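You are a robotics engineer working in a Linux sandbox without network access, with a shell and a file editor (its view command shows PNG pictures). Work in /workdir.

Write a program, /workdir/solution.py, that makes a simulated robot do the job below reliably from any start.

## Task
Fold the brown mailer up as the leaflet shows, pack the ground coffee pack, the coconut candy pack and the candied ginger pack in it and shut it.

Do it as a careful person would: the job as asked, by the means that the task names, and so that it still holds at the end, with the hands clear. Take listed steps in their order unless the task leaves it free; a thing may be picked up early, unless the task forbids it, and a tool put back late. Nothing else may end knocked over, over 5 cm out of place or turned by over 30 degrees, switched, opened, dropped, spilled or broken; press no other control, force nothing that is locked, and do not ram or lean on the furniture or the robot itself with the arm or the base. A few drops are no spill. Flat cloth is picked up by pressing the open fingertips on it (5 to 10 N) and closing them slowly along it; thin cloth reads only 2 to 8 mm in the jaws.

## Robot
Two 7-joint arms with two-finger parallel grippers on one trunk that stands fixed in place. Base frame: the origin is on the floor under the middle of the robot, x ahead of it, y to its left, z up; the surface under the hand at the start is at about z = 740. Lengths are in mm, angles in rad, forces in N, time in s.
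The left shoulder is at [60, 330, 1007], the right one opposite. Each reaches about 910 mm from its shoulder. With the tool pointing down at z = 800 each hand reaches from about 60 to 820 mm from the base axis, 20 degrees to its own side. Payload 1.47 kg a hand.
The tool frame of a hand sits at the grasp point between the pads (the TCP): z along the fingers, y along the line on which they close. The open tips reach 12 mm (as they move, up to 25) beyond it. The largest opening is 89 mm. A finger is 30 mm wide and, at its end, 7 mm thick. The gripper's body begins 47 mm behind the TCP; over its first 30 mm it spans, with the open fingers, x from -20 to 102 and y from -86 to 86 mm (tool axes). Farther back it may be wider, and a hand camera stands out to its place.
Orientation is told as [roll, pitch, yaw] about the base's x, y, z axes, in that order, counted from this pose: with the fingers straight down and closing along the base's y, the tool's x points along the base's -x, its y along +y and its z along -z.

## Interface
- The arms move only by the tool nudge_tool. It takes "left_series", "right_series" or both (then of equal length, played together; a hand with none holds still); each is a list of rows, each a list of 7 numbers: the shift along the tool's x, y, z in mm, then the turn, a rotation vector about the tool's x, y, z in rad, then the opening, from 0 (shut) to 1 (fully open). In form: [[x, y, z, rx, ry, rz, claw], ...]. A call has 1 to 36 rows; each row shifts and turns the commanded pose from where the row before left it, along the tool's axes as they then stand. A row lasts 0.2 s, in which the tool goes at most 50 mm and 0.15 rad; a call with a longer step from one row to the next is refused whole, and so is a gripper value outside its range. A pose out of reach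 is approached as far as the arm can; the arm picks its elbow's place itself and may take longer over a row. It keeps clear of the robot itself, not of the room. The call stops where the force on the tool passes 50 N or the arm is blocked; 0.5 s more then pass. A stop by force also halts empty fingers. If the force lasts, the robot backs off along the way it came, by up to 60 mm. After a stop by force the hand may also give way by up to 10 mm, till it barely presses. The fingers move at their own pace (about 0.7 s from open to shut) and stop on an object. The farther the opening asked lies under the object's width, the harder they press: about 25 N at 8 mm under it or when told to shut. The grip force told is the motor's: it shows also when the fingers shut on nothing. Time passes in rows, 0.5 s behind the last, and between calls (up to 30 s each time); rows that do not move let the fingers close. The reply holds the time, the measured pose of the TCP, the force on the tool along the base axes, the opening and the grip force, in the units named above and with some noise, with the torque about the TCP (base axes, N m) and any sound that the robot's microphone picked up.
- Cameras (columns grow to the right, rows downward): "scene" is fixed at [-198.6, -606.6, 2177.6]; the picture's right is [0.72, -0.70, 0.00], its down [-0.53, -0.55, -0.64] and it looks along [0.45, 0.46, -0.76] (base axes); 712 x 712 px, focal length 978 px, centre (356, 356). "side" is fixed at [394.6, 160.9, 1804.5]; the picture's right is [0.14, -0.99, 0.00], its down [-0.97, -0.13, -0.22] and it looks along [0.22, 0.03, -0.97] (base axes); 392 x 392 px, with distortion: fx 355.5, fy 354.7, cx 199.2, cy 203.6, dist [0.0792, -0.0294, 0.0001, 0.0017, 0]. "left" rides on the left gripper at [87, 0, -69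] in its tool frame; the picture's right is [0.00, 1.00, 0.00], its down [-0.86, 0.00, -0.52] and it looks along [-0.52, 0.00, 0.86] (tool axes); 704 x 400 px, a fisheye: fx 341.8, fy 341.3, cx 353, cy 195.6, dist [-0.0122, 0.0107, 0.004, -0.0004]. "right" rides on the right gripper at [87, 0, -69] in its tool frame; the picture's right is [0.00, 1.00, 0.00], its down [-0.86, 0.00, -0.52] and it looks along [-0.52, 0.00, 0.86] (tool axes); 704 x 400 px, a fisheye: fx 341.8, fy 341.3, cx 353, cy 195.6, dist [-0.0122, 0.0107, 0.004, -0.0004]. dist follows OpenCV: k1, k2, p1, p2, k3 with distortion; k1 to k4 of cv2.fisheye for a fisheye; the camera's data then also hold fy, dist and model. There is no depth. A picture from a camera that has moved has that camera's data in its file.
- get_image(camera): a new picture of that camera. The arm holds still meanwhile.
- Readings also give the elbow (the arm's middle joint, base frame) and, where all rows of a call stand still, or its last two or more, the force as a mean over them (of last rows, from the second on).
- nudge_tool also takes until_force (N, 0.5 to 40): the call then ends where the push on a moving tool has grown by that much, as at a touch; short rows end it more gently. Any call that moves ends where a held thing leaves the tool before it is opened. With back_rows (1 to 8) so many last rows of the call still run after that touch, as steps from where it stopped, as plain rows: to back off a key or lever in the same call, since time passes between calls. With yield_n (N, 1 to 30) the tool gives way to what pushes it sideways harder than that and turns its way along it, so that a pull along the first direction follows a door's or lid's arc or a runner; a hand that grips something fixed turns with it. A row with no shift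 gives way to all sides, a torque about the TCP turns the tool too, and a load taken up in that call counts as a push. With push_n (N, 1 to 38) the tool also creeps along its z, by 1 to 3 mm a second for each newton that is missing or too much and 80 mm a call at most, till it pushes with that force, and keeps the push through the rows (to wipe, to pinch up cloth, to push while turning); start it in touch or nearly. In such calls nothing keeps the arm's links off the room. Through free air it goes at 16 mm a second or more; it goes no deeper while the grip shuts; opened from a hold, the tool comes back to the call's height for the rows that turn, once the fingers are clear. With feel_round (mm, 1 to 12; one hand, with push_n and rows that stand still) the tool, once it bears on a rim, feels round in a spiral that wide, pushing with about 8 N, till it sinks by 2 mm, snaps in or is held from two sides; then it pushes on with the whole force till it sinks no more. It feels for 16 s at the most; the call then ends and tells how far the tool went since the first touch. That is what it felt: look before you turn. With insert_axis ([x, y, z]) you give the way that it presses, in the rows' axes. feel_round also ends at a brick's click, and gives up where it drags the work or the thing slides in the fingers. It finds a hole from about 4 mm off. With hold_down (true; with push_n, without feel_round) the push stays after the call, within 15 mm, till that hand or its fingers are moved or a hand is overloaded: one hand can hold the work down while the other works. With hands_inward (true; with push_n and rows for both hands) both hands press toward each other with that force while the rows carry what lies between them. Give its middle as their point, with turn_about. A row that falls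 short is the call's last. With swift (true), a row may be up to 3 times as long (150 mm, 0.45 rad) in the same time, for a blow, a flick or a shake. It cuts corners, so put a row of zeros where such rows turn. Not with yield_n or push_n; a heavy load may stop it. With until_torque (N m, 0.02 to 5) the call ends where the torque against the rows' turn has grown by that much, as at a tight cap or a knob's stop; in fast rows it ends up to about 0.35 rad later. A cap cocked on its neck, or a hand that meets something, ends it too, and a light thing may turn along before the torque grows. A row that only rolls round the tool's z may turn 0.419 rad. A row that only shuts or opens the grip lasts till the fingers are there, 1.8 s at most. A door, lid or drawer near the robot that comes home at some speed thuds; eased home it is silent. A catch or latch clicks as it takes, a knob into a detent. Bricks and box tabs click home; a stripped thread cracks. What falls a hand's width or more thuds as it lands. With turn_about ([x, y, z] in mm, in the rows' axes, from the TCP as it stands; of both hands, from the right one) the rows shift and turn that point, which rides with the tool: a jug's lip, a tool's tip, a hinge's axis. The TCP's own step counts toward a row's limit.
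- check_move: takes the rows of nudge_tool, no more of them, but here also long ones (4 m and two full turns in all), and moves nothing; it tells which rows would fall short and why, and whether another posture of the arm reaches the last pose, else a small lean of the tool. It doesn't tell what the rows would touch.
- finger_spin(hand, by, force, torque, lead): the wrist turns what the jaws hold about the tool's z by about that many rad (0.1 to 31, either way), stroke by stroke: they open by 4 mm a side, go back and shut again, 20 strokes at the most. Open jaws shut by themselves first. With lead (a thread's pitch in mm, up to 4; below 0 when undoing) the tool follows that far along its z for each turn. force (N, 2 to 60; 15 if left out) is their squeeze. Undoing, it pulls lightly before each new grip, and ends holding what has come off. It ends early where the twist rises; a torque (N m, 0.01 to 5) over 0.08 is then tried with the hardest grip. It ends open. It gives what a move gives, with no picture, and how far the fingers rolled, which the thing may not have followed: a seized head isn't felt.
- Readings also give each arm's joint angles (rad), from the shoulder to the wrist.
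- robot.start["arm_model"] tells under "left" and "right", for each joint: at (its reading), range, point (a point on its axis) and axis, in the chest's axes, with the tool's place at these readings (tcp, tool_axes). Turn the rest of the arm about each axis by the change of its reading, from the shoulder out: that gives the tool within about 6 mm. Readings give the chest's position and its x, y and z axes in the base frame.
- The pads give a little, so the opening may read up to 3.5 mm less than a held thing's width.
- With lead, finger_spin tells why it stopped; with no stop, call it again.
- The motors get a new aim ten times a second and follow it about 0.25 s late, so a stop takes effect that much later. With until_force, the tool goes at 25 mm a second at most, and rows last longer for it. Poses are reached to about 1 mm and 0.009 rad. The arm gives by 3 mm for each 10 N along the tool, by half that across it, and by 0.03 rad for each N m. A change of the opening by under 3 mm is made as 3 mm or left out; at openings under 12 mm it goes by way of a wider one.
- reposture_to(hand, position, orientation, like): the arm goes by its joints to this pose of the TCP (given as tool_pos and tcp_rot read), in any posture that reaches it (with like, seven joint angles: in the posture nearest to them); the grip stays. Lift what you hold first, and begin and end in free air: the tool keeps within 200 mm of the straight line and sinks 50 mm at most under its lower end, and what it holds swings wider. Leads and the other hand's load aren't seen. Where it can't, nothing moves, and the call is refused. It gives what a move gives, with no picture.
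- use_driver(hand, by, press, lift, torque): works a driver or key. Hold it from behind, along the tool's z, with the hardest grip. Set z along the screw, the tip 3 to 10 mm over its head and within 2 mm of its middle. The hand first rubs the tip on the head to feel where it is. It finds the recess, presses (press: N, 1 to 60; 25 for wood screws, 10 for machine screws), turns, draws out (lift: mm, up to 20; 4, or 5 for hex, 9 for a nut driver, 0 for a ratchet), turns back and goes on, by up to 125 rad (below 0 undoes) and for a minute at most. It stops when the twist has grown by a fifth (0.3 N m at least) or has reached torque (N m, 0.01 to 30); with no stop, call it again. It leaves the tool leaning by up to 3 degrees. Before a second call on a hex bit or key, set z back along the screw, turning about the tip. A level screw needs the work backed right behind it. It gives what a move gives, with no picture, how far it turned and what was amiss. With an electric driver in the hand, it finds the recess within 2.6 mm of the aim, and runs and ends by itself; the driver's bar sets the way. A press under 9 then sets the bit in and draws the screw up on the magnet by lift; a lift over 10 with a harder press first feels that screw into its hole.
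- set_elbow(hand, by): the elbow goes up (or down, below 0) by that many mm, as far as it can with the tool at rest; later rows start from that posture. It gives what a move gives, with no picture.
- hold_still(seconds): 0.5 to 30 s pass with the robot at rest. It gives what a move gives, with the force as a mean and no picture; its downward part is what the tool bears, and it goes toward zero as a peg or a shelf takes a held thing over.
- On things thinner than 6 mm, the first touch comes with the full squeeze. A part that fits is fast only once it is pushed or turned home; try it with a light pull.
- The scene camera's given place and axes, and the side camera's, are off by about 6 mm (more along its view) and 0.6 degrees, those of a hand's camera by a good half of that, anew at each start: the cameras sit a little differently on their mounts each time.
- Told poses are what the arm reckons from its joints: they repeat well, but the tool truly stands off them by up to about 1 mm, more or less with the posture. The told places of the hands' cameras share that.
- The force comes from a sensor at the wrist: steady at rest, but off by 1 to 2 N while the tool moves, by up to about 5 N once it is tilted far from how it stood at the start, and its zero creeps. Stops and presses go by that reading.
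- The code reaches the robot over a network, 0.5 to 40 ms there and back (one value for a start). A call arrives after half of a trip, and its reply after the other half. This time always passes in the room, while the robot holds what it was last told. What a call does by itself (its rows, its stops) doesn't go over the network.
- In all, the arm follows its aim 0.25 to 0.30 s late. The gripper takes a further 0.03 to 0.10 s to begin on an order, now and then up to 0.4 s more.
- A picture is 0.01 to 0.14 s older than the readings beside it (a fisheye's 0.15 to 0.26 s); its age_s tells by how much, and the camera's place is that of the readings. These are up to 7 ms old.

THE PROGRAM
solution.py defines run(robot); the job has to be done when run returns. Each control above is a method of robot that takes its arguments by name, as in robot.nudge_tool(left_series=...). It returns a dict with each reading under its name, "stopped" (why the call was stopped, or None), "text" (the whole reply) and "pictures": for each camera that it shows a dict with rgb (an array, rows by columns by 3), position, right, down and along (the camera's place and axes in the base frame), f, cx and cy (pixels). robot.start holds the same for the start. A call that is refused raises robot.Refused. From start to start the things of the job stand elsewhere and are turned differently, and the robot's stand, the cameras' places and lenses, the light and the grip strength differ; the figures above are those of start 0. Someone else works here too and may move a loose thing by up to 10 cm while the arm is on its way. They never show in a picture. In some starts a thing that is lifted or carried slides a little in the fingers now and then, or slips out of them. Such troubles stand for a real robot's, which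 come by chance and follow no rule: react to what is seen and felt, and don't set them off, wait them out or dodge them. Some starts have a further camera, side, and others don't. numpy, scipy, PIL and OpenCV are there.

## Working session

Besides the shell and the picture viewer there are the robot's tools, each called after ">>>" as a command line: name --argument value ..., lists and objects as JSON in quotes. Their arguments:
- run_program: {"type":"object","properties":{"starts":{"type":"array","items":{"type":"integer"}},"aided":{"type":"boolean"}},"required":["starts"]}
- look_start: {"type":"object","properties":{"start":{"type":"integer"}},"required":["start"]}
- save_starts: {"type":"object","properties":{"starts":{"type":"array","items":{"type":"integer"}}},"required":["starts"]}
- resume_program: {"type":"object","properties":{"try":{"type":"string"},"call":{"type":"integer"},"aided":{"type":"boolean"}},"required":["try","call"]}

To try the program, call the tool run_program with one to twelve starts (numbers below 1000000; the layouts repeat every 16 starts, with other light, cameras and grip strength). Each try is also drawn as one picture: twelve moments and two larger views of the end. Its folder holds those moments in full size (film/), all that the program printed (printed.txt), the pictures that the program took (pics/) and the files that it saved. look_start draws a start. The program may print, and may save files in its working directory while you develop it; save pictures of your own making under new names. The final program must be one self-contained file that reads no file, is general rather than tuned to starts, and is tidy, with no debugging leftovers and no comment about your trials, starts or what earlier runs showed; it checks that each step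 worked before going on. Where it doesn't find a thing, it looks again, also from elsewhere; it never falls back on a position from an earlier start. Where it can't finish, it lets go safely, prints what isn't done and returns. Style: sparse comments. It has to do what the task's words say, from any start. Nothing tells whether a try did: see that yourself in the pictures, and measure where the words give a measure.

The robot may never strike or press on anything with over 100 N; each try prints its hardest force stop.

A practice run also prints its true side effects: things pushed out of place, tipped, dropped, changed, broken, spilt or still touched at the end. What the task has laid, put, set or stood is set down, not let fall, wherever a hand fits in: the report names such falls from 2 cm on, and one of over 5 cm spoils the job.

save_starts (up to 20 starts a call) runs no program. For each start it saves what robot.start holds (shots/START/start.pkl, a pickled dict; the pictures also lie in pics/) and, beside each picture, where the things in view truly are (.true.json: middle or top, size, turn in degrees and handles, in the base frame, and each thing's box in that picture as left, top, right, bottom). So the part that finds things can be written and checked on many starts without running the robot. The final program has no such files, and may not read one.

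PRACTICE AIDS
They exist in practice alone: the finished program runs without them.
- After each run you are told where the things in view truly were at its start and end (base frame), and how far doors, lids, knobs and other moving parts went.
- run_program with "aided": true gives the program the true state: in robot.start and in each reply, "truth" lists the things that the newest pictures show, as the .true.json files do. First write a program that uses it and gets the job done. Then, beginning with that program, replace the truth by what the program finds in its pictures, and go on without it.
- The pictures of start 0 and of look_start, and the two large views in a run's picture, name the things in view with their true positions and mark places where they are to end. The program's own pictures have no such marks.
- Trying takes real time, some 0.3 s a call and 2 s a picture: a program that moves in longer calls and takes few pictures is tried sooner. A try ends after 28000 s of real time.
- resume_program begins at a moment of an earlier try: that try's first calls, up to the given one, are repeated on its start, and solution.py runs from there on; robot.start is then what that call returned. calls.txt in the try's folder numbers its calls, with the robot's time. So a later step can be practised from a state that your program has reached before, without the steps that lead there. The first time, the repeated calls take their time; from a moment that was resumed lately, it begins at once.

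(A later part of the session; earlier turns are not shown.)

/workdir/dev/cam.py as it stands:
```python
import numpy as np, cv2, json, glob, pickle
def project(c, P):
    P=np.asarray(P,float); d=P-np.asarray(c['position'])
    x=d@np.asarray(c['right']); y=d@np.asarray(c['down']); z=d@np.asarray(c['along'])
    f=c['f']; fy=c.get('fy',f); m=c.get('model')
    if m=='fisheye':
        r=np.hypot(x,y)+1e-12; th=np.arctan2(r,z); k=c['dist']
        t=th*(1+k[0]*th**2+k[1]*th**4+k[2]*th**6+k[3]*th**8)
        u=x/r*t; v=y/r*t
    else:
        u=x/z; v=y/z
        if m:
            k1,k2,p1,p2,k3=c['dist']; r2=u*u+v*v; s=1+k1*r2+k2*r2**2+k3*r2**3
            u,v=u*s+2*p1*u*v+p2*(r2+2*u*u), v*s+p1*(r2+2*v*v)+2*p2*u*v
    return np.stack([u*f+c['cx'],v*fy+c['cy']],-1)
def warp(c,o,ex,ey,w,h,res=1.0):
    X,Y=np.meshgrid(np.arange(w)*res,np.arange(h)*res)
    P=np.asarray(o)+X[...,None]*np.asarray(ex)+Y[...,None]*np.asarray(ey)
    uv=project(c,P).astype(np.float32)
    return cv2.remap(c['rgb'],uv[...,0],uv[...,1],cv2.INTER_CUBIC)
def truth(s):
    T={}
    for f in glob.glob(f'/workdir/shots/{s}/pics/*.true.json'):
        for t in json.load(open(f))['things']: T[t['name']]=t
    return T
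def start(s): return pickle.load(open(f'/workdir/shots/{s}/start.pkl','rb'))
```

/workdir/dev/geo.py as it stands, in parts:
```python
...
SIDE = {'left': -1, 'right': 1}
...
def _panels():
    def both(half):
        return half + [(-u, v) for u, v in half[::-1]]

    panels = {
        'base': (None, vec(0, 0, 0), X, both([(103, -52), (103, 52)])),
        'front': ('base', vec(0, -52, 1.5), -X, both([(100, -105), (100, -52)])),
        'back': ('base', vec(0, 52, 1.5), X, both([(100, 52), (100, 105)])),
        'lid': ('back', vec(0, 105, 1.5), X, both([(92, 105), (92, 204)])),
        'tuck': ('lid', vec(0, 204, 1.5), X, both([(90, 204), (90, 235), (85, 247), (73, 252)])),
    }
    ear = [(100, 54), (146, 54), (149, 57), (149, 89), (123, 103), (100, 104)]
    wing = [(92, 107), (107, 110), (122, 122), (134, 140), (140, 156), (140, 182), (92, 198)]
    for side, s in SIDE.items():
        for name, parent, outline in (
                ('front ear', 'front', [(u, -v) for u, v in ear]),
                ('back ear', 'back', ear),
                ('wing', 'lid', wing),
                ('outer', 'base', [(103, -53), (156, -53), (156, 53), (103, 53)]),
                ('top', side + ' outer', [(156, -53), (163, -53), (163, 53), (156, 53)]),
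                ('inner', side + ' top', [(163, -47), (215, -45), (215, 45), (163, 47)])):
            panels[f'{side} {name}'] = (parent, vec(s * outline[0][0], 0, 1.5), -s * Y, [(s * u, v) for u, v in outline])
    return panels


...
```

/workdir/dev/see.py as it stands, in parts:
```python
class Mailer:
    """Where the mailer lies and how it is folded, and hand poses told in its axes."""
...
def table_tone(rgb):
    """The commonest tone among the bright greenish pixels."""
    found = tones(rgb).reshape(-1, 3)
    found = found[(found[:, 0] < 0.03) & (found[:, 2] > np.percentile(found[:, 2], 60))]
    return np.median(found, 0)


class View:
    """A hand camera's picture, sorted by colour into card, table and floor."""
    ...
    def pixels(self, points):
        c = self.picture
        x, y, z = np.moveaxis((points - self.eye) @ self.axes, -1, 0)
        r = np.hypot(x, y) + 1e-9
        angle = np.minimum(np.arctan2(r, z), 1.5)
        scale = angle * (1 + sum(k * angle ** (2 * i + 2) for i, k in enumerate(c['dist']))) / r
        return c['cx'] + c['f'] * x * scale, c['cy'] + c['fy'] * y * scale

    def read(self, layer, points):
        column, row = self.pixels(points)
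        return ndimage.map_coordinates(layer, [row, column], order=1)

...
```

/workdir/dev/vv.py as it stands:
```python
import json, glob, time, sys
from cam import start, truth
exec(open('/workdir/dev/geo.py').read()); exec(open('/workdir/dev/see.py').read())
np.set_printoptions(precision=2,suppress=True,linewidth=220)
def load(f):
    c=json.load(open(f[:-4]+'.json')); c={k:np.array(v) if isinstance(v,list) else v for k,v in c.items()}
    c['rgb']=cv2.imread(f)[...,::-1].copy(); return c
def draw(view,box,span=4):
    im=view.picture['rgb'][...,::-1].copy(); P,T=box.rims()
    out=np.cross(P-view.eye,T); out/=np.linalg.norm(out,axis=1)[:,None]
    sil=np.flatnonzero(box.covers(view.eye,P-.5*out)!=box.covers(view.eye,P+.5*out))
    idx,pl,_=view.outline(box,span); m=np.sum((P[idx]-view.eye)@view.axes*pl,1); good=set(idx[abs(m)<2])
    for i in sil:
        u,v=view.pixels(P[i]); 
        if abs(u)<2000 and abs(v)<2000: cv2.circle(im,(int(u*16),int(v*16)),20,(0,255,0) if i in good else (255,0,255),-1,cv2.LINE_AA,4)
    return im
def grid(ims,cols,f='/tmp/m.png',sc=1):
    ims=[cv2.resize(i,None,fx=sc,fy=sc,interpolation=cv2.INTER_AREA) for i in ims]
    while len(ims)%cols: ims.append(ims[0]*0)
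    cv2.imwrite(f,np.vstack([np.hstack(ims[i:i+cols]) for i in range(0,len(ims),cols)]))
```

```bash
cd /workdir && python3 - <<'E'
s=open('dev/geo.py').read()
s=s.replace("both([(90, 204), (90, 235), (85, 247), (73, 252)])","both([(89, 204), (89, 234), (82, 246), (68, 252)])")
s=s.replace("ear = [(100, 54), (146, 54), (149, 57), (149, 89), (123, 103), (100, 104)]","ear = [(100, 54), (145, 54), (148, 57), (148, 88), (124, 101), (100, 103)]")
s=s.replace("wing = [(92, 107), (107, 110), (122, 122), (134, 140), (140, 156), (140, 182), (92, 198)]","wing = [(92, 107), (104, 111), (117, 121), (128, 134), (137.5, 152), (137.5, 183), (92, 199)]")
s=s.replace("[(156, -53), (163, -53), (163, 53), (156, 53)]","[(156, -50), (163, -49), (163, 49), (156, 50)]")
s=s.replace("[(163, -47), (215, -45), (215, 45), (163, 47)]","[(163, -48.5), (215, -46), (215, 46), (163, 48.5)]")
open('dev/geo.py','w').write(s)
E
for r in 019 020 027 028; do echo "== $r"; cut -c1-170 runs/${r}_start7/printed.txt | grep -v note; done
```

```text
== 019
[1]  572 72 741 -87 0
grip 43.5 10.2
grip 43.5 10.5
[12] drag 572 72 741 -87 0
[22] drag 514 16 742 -85 0
[32] drag 500 21 742 -92 0
[42] B top t=70 l: tip[-14.7  78.9   7.3] F[-1.  -2.6 21.1] w0.0 r: tip[ 35.9 -20.2 119.2] F[ 0.4 -1.4 -0.7] w0.0
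[43]  530 20 788 -92 64 bw=64 fw=4 low=1 row=1
[47] B done 508 20 768 -92 30 bw=30 fw=1 low=1
[55] C top t=91 l: tip[-14.6  14.    7.3] F[ 1.1  2.6 19.1] w0.0 r: tip[ 33.  -24.7  28.5] F[ 1.3 -8.   5.4] w0.0
[56] C held t=99 l: tip[-14.6  14.    7.3] F[ 1.1  2.6 18.9] w0.0 r: tip[ 33.2 -23.4  27.7] F[ 0.2 -5.9  3.4] w0.0
[57]  505 19 741 -89 0 bw=27 fw=142 lfe=-18 rfe=-18
[59] C done 505 19 741 -89 0 bw=27 fw=84 lfe=-6 rfe=-6
[63] C free 506 19 754 -89 13 bw=27 fw=84 lfe=-6 rfe=-6
[70] held 506 22 742 -91 0 bw=27 fw=82 lfe=-6 rfe=-6
[73] D 15 t=125 r: tip[123.1 171.6  11.3] F[-0.1  0.8 -0.3] w0.0
[74]  506 22 742 -91 0 bw=27 lfe=-6
[75] D 25 t=126 r: tip[122.7 169.5  28.4] F[ 0.5  1.  -0.9] w0.0
[76]  506 22 742 -91 0 bw=28 lfe=-6
[77] D 35 t=126 r: tip[119.8 164.5  47.2] F[ 0.3  1.  -1. ] w0.0
[78]  506 22 746 -91 2 bw=31 lfe=-6 low=2 rlw=2
[79] D 50 t=128 r: tip[116.9 149.   73.8] F[ 0.6  1.3 -0.8] w0.0
[80]  506 23 758 -91 7 lfe=-6 liw=2 low=4 lwt=2 rlw=4
[81] D 70 t=129 r: tip[115.6 114.  102.5] F[ 0.3  1.1 -0.8] w0.0
[82]  507 25 772 -91 13 lfe=-6 liw=4 low=5 lwt=4 rlw=2
[83] D 95 t=131 r: tip[112.9  58.  117.5] F[ 0.1  0.9 -0.5] w0.0
[84]  507 22 742 -91 0 lfe=-6 rfe=-6 rlw=1
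[85] D top t=138 l: tip[-182.    -6.     5.6] F[ 0.1 -3.2 27.7] w79.2 r: tip[-19.4  26.6  30.9] F[ 0.2  0.5 -0.2] w0.0
[86] D held t=146 l: tip[-182.    -6.     5.6] F[ 0.1 -3.1 27.8] w79.2 r: tip[-19.4  26.9  31.2] F[ 0.1  0.4 -0.3] w0.0
[87]  507 22 742 -91 0 bw=28 fw=82 lfe=-6
[89] D done 507 22 742 -91 0 lfe=-6 rlw=1
  [90] stop: stopped in row 5 (left hand): the held thing left the tool; the commanded pose is now the measured o
[93] free 508 21 742 -91 0 lfe=-6 rlw=1
== 020
[8] held 500 20 741 -92 0 bw=29 fw=1
[11] D top t=100 l: tip[-15.1 -22.    5.2] F[-1.9 -1.4 21.1] w0.0 r: tip[102.5  30.9 112.1] F[-0.8  2.3 -0.4] w0.0
[12] D held t=104 l: tip[-15.1 -22.    5.2] F[-2.3 -2.  21.7] w0.0 r: tip[102.4  30.4 112. ] F[0.8 1.9 0.5] w0.0
[13]  500 20 741 -92 0 bw=106 fw=1 l=6 rlw=5
[15] D1 done 500 20 741 -92 0 bw=55 fw=1 l=1 rlw=1
[19] free 500 20 741 -92 0 bw=55 fw=1 l=1
[27] C top t=133 l: tip[-15.3  12.2   7.2] F[ 0.4  1.2 19. ] w0.0 r: tip[ 33.8 -24.8  26.3] F[ 1.3 -6.4  5.1] w0.0
[28] C held t=140 l: tip[-15.3  12.3   7.2] F[ 0.4  1.2 18.9] w0.0 r: tip[ 33.7 -24.2  25.9] F[ 0.9 -5.1  3.4] w0.0
[29]  504 20 741 -90 0 bw=53 fw=139 lfe=-9 rfe=-9
[31] C done 504 20 741 -90 0 bw=53 fw=82
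[35] C free 503 20 741 -90 0 bw=53 fw=82 rlw=1
[42] held 503 20 742 -90 0 bw=53 fw=82
[46] D top t=174 l: tip[-185.2    1.6    6.3] F[ 0.4 -3.6 26.9] w79.7 r: tip[-20.7  30.   36.1] F[1.6 4.9 6.3] w0.0
[47] D held t=182 l: tip[-185.2    1.6    6.3] F[ 0.7 -3.4 26.9] w79.7 r: tip[-20.7  28.5  34.7] F[1.4 3.4 4.9] w0.0
[48]  503 21 741 -90 0 bw=140 fw=82 lbe=-9 rlw=1
[50] D done 503 21 742 -90 0 lbe=-1 rbe=-1 rlw=1
  [51] stop: stopped in row 5 (left hand): the held thing left the tool; the commanded pose is now the measured o
[54] free 502 21 741 -90 0 lbe=-1 rbe=-1 rlw=1
== 027
[1]  (chain 82) 502 21 741 -90 0 lbe=-1 rbe=-1 rlw=1
[7] gripped 501 21 741 -90 0 bw=80 fw=90 rbe=-1 rlw=1
[10] back ear t=219 l: tip[-74.   28.8  22.8] F[-1.1 -1.1 -0.5] w0.0 r: tip[ 64.7 -51.4  20.1] F[0.2 0.3 3.7] w3.2
[11]  502 21 742 -90 0 bw=72 fw=90 lbe=153
[14] front ear t=232 l: tip[-75.1 -23.9  13.8] F[-0.6  0.3 -0.4] w0.0 r: tip[ 64.9 -51.7  20. ] F[ 1.  -0.1  4.2] w3.2
[15]  501 21 742 -90 0 bw=72 fw=90 lbe=86 lfe=160 rbe=-1
[18] left ears (chain 73) 501 21 742 -90 0 fw=90 lbe=86 lfe=89 rbe=-1
[23] free (chain 73) 501 21 741 -90 0 lbe=86 lfe=89 rlw=1
[29] gripped 500 22 741 -90 0 bw=72 fw=90 lbe=86 lfe=89
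[32] back ear t=271 l: tip[-63.9 -50.8  19.8] F[-0.6 -0.2  4.1] w3.2 r: tip[75.2 29.9 22.7] F[ 0.5 -0.3 -0.2] w0.0
[33]  501 22 742 -90 0 bw=73 fw=90 lbe=86 lfe=89 rbe=153 rlw=1
[36] front ear t=283 l: tip[-63.8 -51.6  19.8] F[-1.2 -0.3  4.8] w3.2 r: tip[ 75.5 -24.   14.3] F[ 0.4  0.7 -0.2] w0.0
[37]  500 22 742 -90 0 bw=73 fw=90 lbe=86 lfe=89 rbe=86 rfe=160
[40] right ears (chain 73) 501 22 742 -90 0 fw=90 lbe=86 lfe=89 rbe=86 rfe=89 rlw=1
[45] free (chain 73) 501 22 741 -90 0 lfe=89 rbe=86 rfe=89 rlw=1
[48] ears gripped t=304 l: tip[-219.5  -30.4  130.4] F[-0.7 -0.7  0.2] w0.0 r: tip[100.7   3.7  23. ] F[ 0.   0.3 -0.1] w3.2
[50]  501 22 742 -90 0 bw=73 fw=82 rbe=89 rfe=89 rlw=1
[51] down 6 t=305 r: tip[99.4  3.7 23. ] F[ 1.3 -1.8  7.2] w3.2
[52]  501 22 741 -90 0 bw=73 fw=82 rbe=91 rfe=91 rlw=1
[53] down 10 t=306 r: tip[98.1  3.9 23. ] F[ 2.  -3.4 14.1] w3.2
[54]  501 22 741 -90 0 bw=73 fw=82 rbe=93 rfe=92 rlw=1
[55] down 14 t=307 r: tip[98.7  4.2 18.5] F[ 2.8 -3.2 14. ] w3.2
[56]  501 22 741 -90 0 bw=77 fw=87 rbe=92 rfe=92 rlw=1
[57] down 17 t=308 r: tip[99.2  4.3 14.4] F[ 2.8 -3.1 13.3] w3.2
[58]  501 22 741 -90 0 bw=82 fw=92 rbe=91 rfe=91 rlw=1
[59]  501 22 741 -90 0 bw=82 fw=92 rbe=91 rfe=91 rlw=1
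[60] carried t=310 l: tip[-219.6  -30.5  130.4] F[-0.9 -0.7  0. ] w0.0 r: tip[ 98.3 -17.6  13.3] F[-0.6  3.5  8.5] w3.2
[61] carried 460 21 742 -79 0 bw=83 fw=93 rbe=90 rfe=90 rlw=1
[64] raised t=321 l: tip[-110.3   -2.9   96.2] F[-1.9 -0.5 -0.2] w0.0 r: tip[99.7  3.2 13.1] F[0.6 1.7 9.4] w3.2
[65]  (chain 83) 458 21 742 -79 0 lfe=89 liw=6 low=86 lwt=6 rbe=90 rfe=90 rlw=1
[66] roll 60 t=324 l: tip[-112.6   -3.    81.6] F[-0.7 -0.4  1.8] w79.9
[68]  (chain 84) 457 20 741 -78 0 lbe=90 lfe=90 liw=12 low=90 lwt=46 rbe=90 rfe=90 rlw=1
[69] roll 95 t=326 l: tip[-100.7   -2.7   58.2] F[-0.8 -0.   2.5] w80.4
[71]  (chain 84) 457 20 741 -78 0 lbe=90 lfe=90 liw=23 low=90 lwt=69 rbe=90 rfe=90 rlw=1
[72] roll 115 t=328 l: tip[-91.8  -2.8  45.2] F[-1.   0.9  3.1] w63.1
[74]  (chain 83) 457 20 741 -78 0 lbe=89 lfe=90 liw=39 low=90 lwt=72 rbe=90 rfe=90 rlw=1
[75] roll 130 t=329 l: tip[-85.7  -3.   35.1] F[-0.4 -0.4  1.8] w40.0
[77]  (chain 83) 457 20 741 -78 0 lbe=89 lfe=89 liw=57 low=89 lwt=72 rbe=90 rfe=90 rlw=1
  [78] stop: stopped in row 6 (left hand): the held thing left the tool; the commanded pose is now the measured o
[79] pinch 28 t=332 l: tip[-90.6  -2.9  23. ] F[-1.3  0.5  2.1] w27.6
[81]  (chain 83) 458 20 741 -79 0 lbe=89 lfe=89 liw=82 low=90 lwt=71 rbe=91 rfe=91 rlw=1
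  [82] stop: stopped in row 5 (left hand): the held thing left the tool; the commanded pose is now the measured o
[83] pinch 18 t=334 l: tip[-96.   -2.7  18. ] F[-1.5 -0.5 -0.3] w17.2
[85]  (chain 83) 458 20 741 -79 0 lbe=89 lfe=90 liw=99 low=90 lwt=70 rbe=91 rfe=91 rlw=1
[86] pinch 0 t=336 l: tip[-99.7  -2.4  17.8] F[-4.5 -1.4  8.1] w9.2
[88]  (chain 83) 458 20 741 -79 0 lbe=90 lfe=90 liw=111 low=90 lwt=69 rbe=91 rfe=91 rlw=1
[92] left side (chain 84) 457 21 741 -78 0 lbe=86 lfe=89 liw=60 lwt=40 rbe=91 rfe=91 rlw=1
[96] end (chain 83) 457 21 741 -78 0 lbe=86 lfe=89 liw=60 low=52 lwt=40 rbe=86 rfe=89 rlw=1
== 028
[1]  501 22 741 -90 0 bw=82 fw=92 rbe=91 rfe=91 rlw=1
[2] down 3 t=310 r: tip[99.   4.6 13.5] F[ 4.2 -3.4 16.4] w3.2
[3]  501 22 741 -90 0 bw=83 fw=93 rbe=91 rfe=91 rlw=1
[4] down 6 t=311 r: tip[99.1  4.5 13.1] F[ 4.7 -3.8 21.1] w3.2
[5]  501 22 741 -90 0 bw=83 fw=93 rbe=91 rfe=91 rlw=1
[6] down 9 t=312 r: tip[98.7  4.1 10.2] F[ 6.5 -5.6 22. ] w3.2
[7]  501 22 741 -90 0 bw=87 fw=93 rbe=92 rfe=91 rlw=1
[8] down 12 t=313 r: tip[98.6  3.9  7.5] F[ 4.9 -5.1 21.6] w3.2
[9]  501 22 741 -90 0 bw=90 fw=93 rbe=92 rfe=92 rlw=1
[10] eased t=314 r: tip[98.7  3.8  7. ] F[ 3.8 -4.2 14.9] w3.2
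[11]  501 22 741 -90 0 bw=91 fw=93 rbe=92 rfe=91 rlw=1
[12] carried t=316 l: tip[-219.8  -30.5  130.3] F[-0.9 -0.5  0. ] w0.0 r: tip[ 97.5 -18.    6.7] F[-0.6  4.2 10. ] w3.2
[13] carried 460 21 741 -78 0 bw=91 fw=93 rbe=91 rfe=91 rlw=1
[16] raised t=327 l: tip[-109.4   -3.    96.7] F[-1.9 -0.4 -0.4] w0.0 r: tip[99.3  1.4  6.4] F[ 1.5  2.  11.2] w3.2
[17]  (chain 92) 458 21 741 -78 0 lfe=89 liw=6 low=87 lwt=6 rbe=90 rfe=90 rlw=1
[18] roll 60 t=330 l: tip[-112.9   -2.7   82. ] F[-0.8  0.3  1.6] w80.8
[20]  (chain 92) 458 21 741 -78 0 lbe=90 lfe=90 liw=12 low=90 lwt=47 rbe=90 rfe=90 rlw=1
[21] roll 95 t=332 l: tip[-101.2   -2.5   58.8] F[-1.1  0.7  2.1] w81.2
[23]  (chain 92) 458 21 741 -78 0 lbe=90 lfe=90 liw=22 low=90 lwt=69 rbe=90 rfe=90 rlw=1
[24] roll 115 t=334 l: tip[-92.2  -2.7  44.8] F[-0.9  0.7  2.7] w62.9
[26]  (chain 91) 458 21 741 -78 0 lbe=89 lfe=89 liw=39 low=89 lwt=73 rbe=90 rfe=90 rlw=1
[27] roll 130 t=335 l: tip[-86.2  -2.6  35.1] F[-1.6 -0.1  2.5] w40.5
[29]  (chain 91) 458 21 741 -78 0 lbe=89 lfe=89 liw=55 low=89 lwt=73 rbe=90 rfe=90 rlw=1
  [30] stop: stopped in row 5 (left hand): the held thing left the tool; the commanded pose is now the measured o
[31] pinch 28 t=338 l: tip[-91.4  -2.7  22.7] F[-5.2  0.4  0.8] w26.0
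[33]  (chain 92) 459 20 741 -78 0 lbe=90 lfe=90 liw=86 low=90 lwt=69 rbe=92 rfe=92 rlw=1
[34] pinch 18 t=340 l: tip[-96.6  -2.6  18.6] F[-4.6 -0.3  2.6] w16.4
[36]  (chain 91) 458 20 741 -78 0 lbe=90 lfe=90 liw=104 low=90 lwt=66 rbe=92 rfe=92 rlw=1
[37] pinch 0 t=342 l: tip[-99.8  -2.4  17.8] F[-5.9 -0.8  9. ] w9.2
[39]  (chain 91) 458 20 742 -78 0 lbe=90 lfe=90 liw=114 low=90 lwt=66 rbe=92 rfe=92 rlw=1
[43] left side (chain 92) 456 24 741 -78 0 lbe=87 lfe=89 liw=61 lwt=39 rbe=90 rfe=90 rlw=1
[47] end (chain 83) 456 28 741 -78 0 lbe=86 lfe=89 liw=61 low=51 lwt=39 rbe=86 rfe=89 rlw=1
```

```bash
cd /workdir && for r in 033 035 037 040 046; do echo "== $r"; cut -c1-150 runs/${r}_start7/printed.txt | grep -v 'tip\['; done; ls runs/046_start7 runs/046_start7/pics | head -20; tail -3 runs/046_start7/calls.txt | cut -c1-200
```

```text
== 033
[2]  (chain 91) 458 23 741 -78 0 fw=92 lbe=90 liw=109 low=90 lwt=70 rbe=90 rfe=90 rlw=1
[5]  (chain 91) 458 23 741 -78 0 lfe=90 liw=109 low=90 lwt=70 rbe=90 rfe=90 rlw=1
     [90.1, 70.0, 108.8]
[7]  (chain 91) 458 23 741 -78 0 lfe=90 liw=101 low=90 lwt=78 rbe=90 rfe=90 rlw=1
     [89.8, 77.8, 101.3]
  [8] note: ['heard: click']
[9]  (chain 92) 459 23 741 -78 0 lfe=90 liw=98 low=90 lwt=81 rbe=90 rfe=90 rlw=1
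     [90.2, 80.9, 98.2]
[11]  (chain 92) 459 23 741 -78 0 lfe=90 liw=89 low=90 lwt=90 rbe=91 rfe=90 rlw=1
     [90.5, 90.0, 89.2]
[13]  (chain 92) 459 23 741 -78 0 lfe=90 liw=85 low=90 lwt=94 rbe=92 rfe=92 rlw=1
     [90.5, 94.1, 85.2]
[15]  (chain 92) 460 23 741 -78 0 lfe=90 liw=85 low=90 lwt=94 rbe=92 rfe=92 rlw=1
     [90.4, 93.9, 85.3]
[20] end (chain 91) 459 22 741 -78 0 lfe=89 liw=85 low=90 lwt=94 rbe=86 rfe=89 rlw=1
== 035
[1]  (chain 92) 459 22 741 -78 0 liw=85 low=90 lwt=94 rbe=86 rfe=89 rlw=1
[15]  460 21 742 -78 0 bw=91 fw=91 liw=87 low=90 lwt=94 rbe=86 rfe=89 rlw=1
[18] carried 456 1 742 -102 0 bw=91 fw=91 liw=87 low=90 lwt=94 rbe=86 rlw=1
[22]  (chain 91) 456 1 742 -102 0 fw=91 liw=86 low=90 lwt=94 rbe=89 rfe=89 riw=6 rlw=1 row=86 rwt=6
[25]  (chain 92) 456 1 742 -102 0 liw=86 low=90 lwt=94 rbe=90 rfe=90 riw=7 rlw=1 row=90 rwt=90
[29]  (chain 91) 455 0 742 -102 0 fw=91 liw=86 low=90 lwt=94 rbe=89 rfe=89 riw=49 rlw=1 row=87 rwt=88
[31]  (chain 91) 456 2 741 -102 0 lbe=90 liw=86 low=90 lwt=94 rbe=89 rfe=89 riw=61 rlw=1 row=89 rwt=98
  [33] note: ['heard: click']
[36]  (chain 92) 456 2 742 -102 0 lbe=90 liw=86 low=90 lwt=94 rbe=90 rfe=90 riw=100 rlw=1 row=90 rwt=80
[40] released (chain 91) 455 1 742 -102 0 fw=90 liw=86 low=90 lwt=94 rbe=90 rfe=89 riw=99 rlw=1 row=90 rwt=80
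[47]  (chain 91) 455 1 742 -102 0 fw=90 liw=86 low=90 lwt=94 rbe=90 rfe=90 riw=85 rlw=1 row=90 rwt=94
[51] right side (chain 91) 455 1 742 -102 0 fw=90 liw=86 low=90 lwt=94 rbe=89 rfe=89 riw=85 rlw=1 row=90 rwt=94
[53] carried 505 0 742 -90 0 bw=90 fw=90 liw=86 low=90 lwt=94 rfe=89 riw=85 rlw=1 row=90 rwt=94
[59] end (chain 91) 505 1 741 -90 0 fw=90 lfe=89 liw=87 low=90 lwt=93 rfe=89 riw=85 rlw=1 row=90 rwt=94
== 037
[1]  (chain 91) 505 1 741 -90 0 fw=90 lfe=89 liw=87 low=90 lwt=93 riw=85 rlw=1 row=90 rwt=94
grip 43.5 9.7
[12] ground coffee pack (chain 91) 505 4 741 -91 0 lfe=89 liw=87 low=90 lwt=93 rbe=89 riw=85 rlw=1 row=90 rwt=94
[505.0, 59.0, 754.0] -90.0
grip 43.5 10.4
  [17] stop: stopped in row 5 (right hand): the force on the tool passed its limit at 50 N (the readings are from
[22] coconut candy pack (chain 91) 506 5 741 -91 0 lbe=89 liw=87 low=90 lwt=93 rbe=89 riw=85 rlw=1 row=90 rwt=94
[504.0, 3.0, 754.0] -91.0
grip 43.5 7.9
[32] candied ginger pack (chain 91) 506 4 741 -91 0 lbe=89 liw=87 low=90 lwt=93 rbe=89 riw=85 rlw=1 row=90 rwt=94
[504.0, -53.0, 754.0] -90.0
[42]  504 5 742 -91 0 bw=90 fw=90 liw=87 rbe=90 riw=86 rlw=1 row=90 rwt=94
[47]  (chain 88) 505 5 742 -91 0 fw=90 lbe=89 liw=87 llw=160 lwt=93 l=-3 rbe=90 riw=86 rlw=1 row=90 rwt=95
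[50] left wing 505 5 742 -91 0 bw=89 fw=90 liw=87 llw=81 low=90 lwt=93 riw=86 rlw=1 row=90 rwt=95
[55] free (chain 89) 504 5 741 -91 0 lbe=89 liw=87 llw=81 low=90 lwt=93 riw=86 rlw=1 row=90 rwt=93
[64]  503 5 742 -91 0 bw=89 fw=90 lbe=90 liw=88 llw=81 low=90 lwt=93 rlw=1 rwt=93
[69]  (chain 88) 504 6 742 -90 0 fw=90 lbe=90 liw=88 llw=81 low=90 lwt=93 l=-4 riw=86 rlw=159 row=90 rwt=93
[72] right wing 503 6 742 -91 0 bw=89 fw=90 liw=88 llw=81 low=90 lwt=93 riw=86 rlw=74 row=90 rwt=93
== 040
[1]  502 5 741 -91 0 bw=89 fw=90 lfe=90 liw=87 llw=81 low=90 lwt=93 l=-1 rlw=100 row=90 rwt=93
[15]  501 6 742 -91 0 bw=89 fw=90 lfe=89 llw=81 low=90 lwt=92 l=-1 riw=87 rlw=100 row=90 rwt=94
[21] left wing 502 5 742 -91 0 bw=89 fw=90 lfe=89 liw=88 llw=103 low=90 lwt=92 l=-2 riw=87 rlw=100 row=90 rwt=94
[33] held 501 5 742 -91 0 bw=89 fw=90 liw=89 llw=103 low=90 lwt=92 l=-1 riw=87 rlw=100 row=90 rwt=92
[39]  500 5 742 -91 0 bw=90 fw=90 liw=88 llw=103 low=90 lwt=92 riw=87 rlw=100 rwt=92
[42]  502 5 742 -91 0 bw=86 fw=90 liw=89 llw=103 low=90 lwt=92 l=-8 riw=87 rlw=100 rwt=92 tf=109
[47] creased 500 5 742 -91 0 bw=90 fw=90 liw=89 llw=103 low=90 lwt=92 riw=87 rlw=100 rwt=92 tf=64
== 046
[1]  496 -7 741 -93 0 bw=91 fw=89 llw=103 low=90 lwt=92 l=51 riw=87 rlw=100 row=90 rwt=92 tf=66
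[9]  496 -7 741 -93 0 bw=91 fw=89 llw=103 low=90 lwt=92 l=51 riw=87 rlw=100 row=90 rwt=92 tf=66
[14]  496 -7 741 -93 0 bw=91 fw=89 llw=103 low=90 lwt=92 l=51 rfe=89 riw=87 rlw=100 row=90 rwt=92 tf=66
[17]  496 -7 741 -93 0 bw=91 fw=89 llw=103 low=90 lwt=92 l=51 rfe=89 riw=87 rlw=100 row=90 rwt=92 tf=66
[21]  496 -7 741 -93 0 bw=90 fw=89 llw=103 low=90 lwt=92 l=52 rfe=89 riw=87 rlw=100 row=90 rwt=92 tf=79
[25]  496 -7 741 -93 0 bw=90 fw=89 lfe=89 llw=103 low=90 lwt=92 l=54 rfe=89 riw=87 rlw=100 row=90 rwt=92 tf=94
[29]  496 -7 741 -93 0 bw=89 fw=89 lfe=89 llw=103 low=90 lwt=92 l=54 rfe=89 riw=87 rlw=100 row=90 rwt=92 tf=102
[33]  496 -7 741 -93 0 bw=89 fw=89 lfe=89 liw=88 llw=103 low=90 lwt=92 l=56 rfe=89 riw=87 rlw=100 row=90 rwt=92 tf=111
[37]  496 -7 741 -93 0 bw=89 fw=89 lfe=89 liw=88 llw=103 low=90 lwt=92 l=63 rfe=89 riw=87 rlw=100 rwt=92 tf=110
[41]  496 -7 741 -93 0 bw=89 fw=89 lfe=89 liw=88 llw=103 low=90 lwt=92 l=70 rfe=89 riw=87 rlw=100 rwt=92 tf=105
[45]  496 -7 741 -93 0 bw=91 fw=89 lfe=89 liw=88 llw=103 low=90 lwt=92 l=75 rfe=89 riw=87 rlw=100 row=90 rwt=92 tf=100
[47] let go 494 1 741 -93 0 bw=91 fw=89 lfe=89 llw=103 low=90 lwt=92 l=75 rfe=89 riw=87 rlw=100 row=90 rwt=92 tf=100
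[51]  494 1 741 -93 0 bw=91 fw=89 lfe=89 llw=103 low=90 lwt=92 l=83 rfe=89 riw=87 rlw=100 row=90 rwt=92 tf=96
[55]  494 1 741 -93 0 bw=91 fw=89 liw=88 llw=103 low=90 lwt=92 l=90 rfe=89 riw=87 rlw=100 row=90 rwt=92 tf=90
[59]  494 1 741 -93 0 bw=91 fw=89 liw=88 llw=103 low=90 lwt=92 l=92 rfe=89 riw=87 rlw=100 row=90 rwt=92 tf=88
[63] free 494 1 741 -93 0 bw=91 fw=89 liw=88 low=90 lwt=92 l=92 rfe=89 riw=87 rlw=100 row=90 rwt=92 tf=88
[67] free 494 1 741 -93 0 bw=91 fw=89 liw=88 low=90 lwt=92 l=92 riw=87 rlw=100 row=90 rwt=92 tf=88
runs/046_start7:
calls.txt
film
film.png
pics
printed.txt
solution.py

runs/046_start7/pics:
745_left.json
745_left.png
746_scene.json
746_scene.png
754_scene.json
754_scene.png
758_scene.json
758_scene.png
759_right.json
759_right.png
761_scene.json
743 880.2 s get_image
744 880.2 s get_image
745 880.3 s get_image
```

```bash
cd /workdir/dev && python3 - <<'E'
from vv import *
import matplotlib; matplotlib.use('Agg'); import matplotlib.pyplot as plt
E
python3 - <<'E'
import os; os.chdir('/workdir/dev')
import sys; sys.path.insert(0,'.')
from vv import *
g=np.mgrid[-19:20:2,-32:33:2,22:23].reshape(3,-1).T
crops=[]
D={}
for s in range(16):
    S=start(s); T=truth(s)
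    V=[View(h,S['pictures'][h],table_tone(S['pictures'][h]['rgb']),np.zeros(6)) for h in SIDE]
    for n in ('ground coffee pack','coconut candy pack','candied ginger pack','brown mailer'):
        if n not in T: continue
        t=T[n]; b=Mailer(*t['centre'][:2],t['yaw']); P=b.origin+g@b.axes.T
        for v in V:
            u,w=v.pixels(b.origin)
            if not(20<u<684 and 20<w<380): continue
            x=np.column_stack([v.read(l,P) for l in (v.red,v.blue,v.light)])
            if np.median(x[:,2])<-2: continue
            D.setdefault(n,[]).append(x)
im=np.full((500,1000,3),255,np.uint8)
cols={'ground coffee pack':(0,0,0),'coconut candy pack':(0,160,0),'candied ginger pack':(0,120,255),'brown mailer':(255,0,0)}
for n,L in D.items():
    x=np.vstack(L); x=x[::7]
    for r,b_,l in x:
        cv2.circle(im,(int(250+r*200),int(100-b_*250)),0,cols[n],-1)
        br=(0.79*r-0.61*b_)
        cv2.circle(im,(int(650+br*200),int(120-l*130)),0,cols[n],-1)
    print(n,np.percentile(x,[10,30,50,70,90],axis=0).T.round(2).tolist())
cv2.drawMarker(im,(250,100),(0,0,255));cv2.drawMarker(im,(650,120),(0,0,255))
cv2.imwrite('/tmp/m.png',im)
E
```

```text
ground coffee pack [[0.17, 0.31, 0.39, 0.44, 0.51], [-0.46, -0.4, -0.35, -0.3, -0.09], [-1.21, -1.04, -0.8, -0.54, -0.17]]
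coconut candy pack [[-0.51, -0.31, -0.15, 0.02, 0.08], [-0.45, -0.31, -0.18, -0.06, 0.0], [-0.23, -0.09, 0.04, 0.22, 0.36]]
candied ginger pack [[0.17, 0.36, 0.47, 0.55, 0.63], [-1.01, -0.71, -0.53, -0.33, -0.05], [-1.52, -0.19, -0.11, -0.01, 0.12]]
brown mailer [[0.27, 0.27, 0.28, 0.28, 0.29], [-0.24, -0.23, -0.22, -0.22, -0.2], [-0.23, -0.17, -0.13, -0.11, -0.08]]Traceback (most recent call last):
  File "<stdin>", line 2, in <module>
ModuleNotFoundError: No module named 'matplotlib'
```

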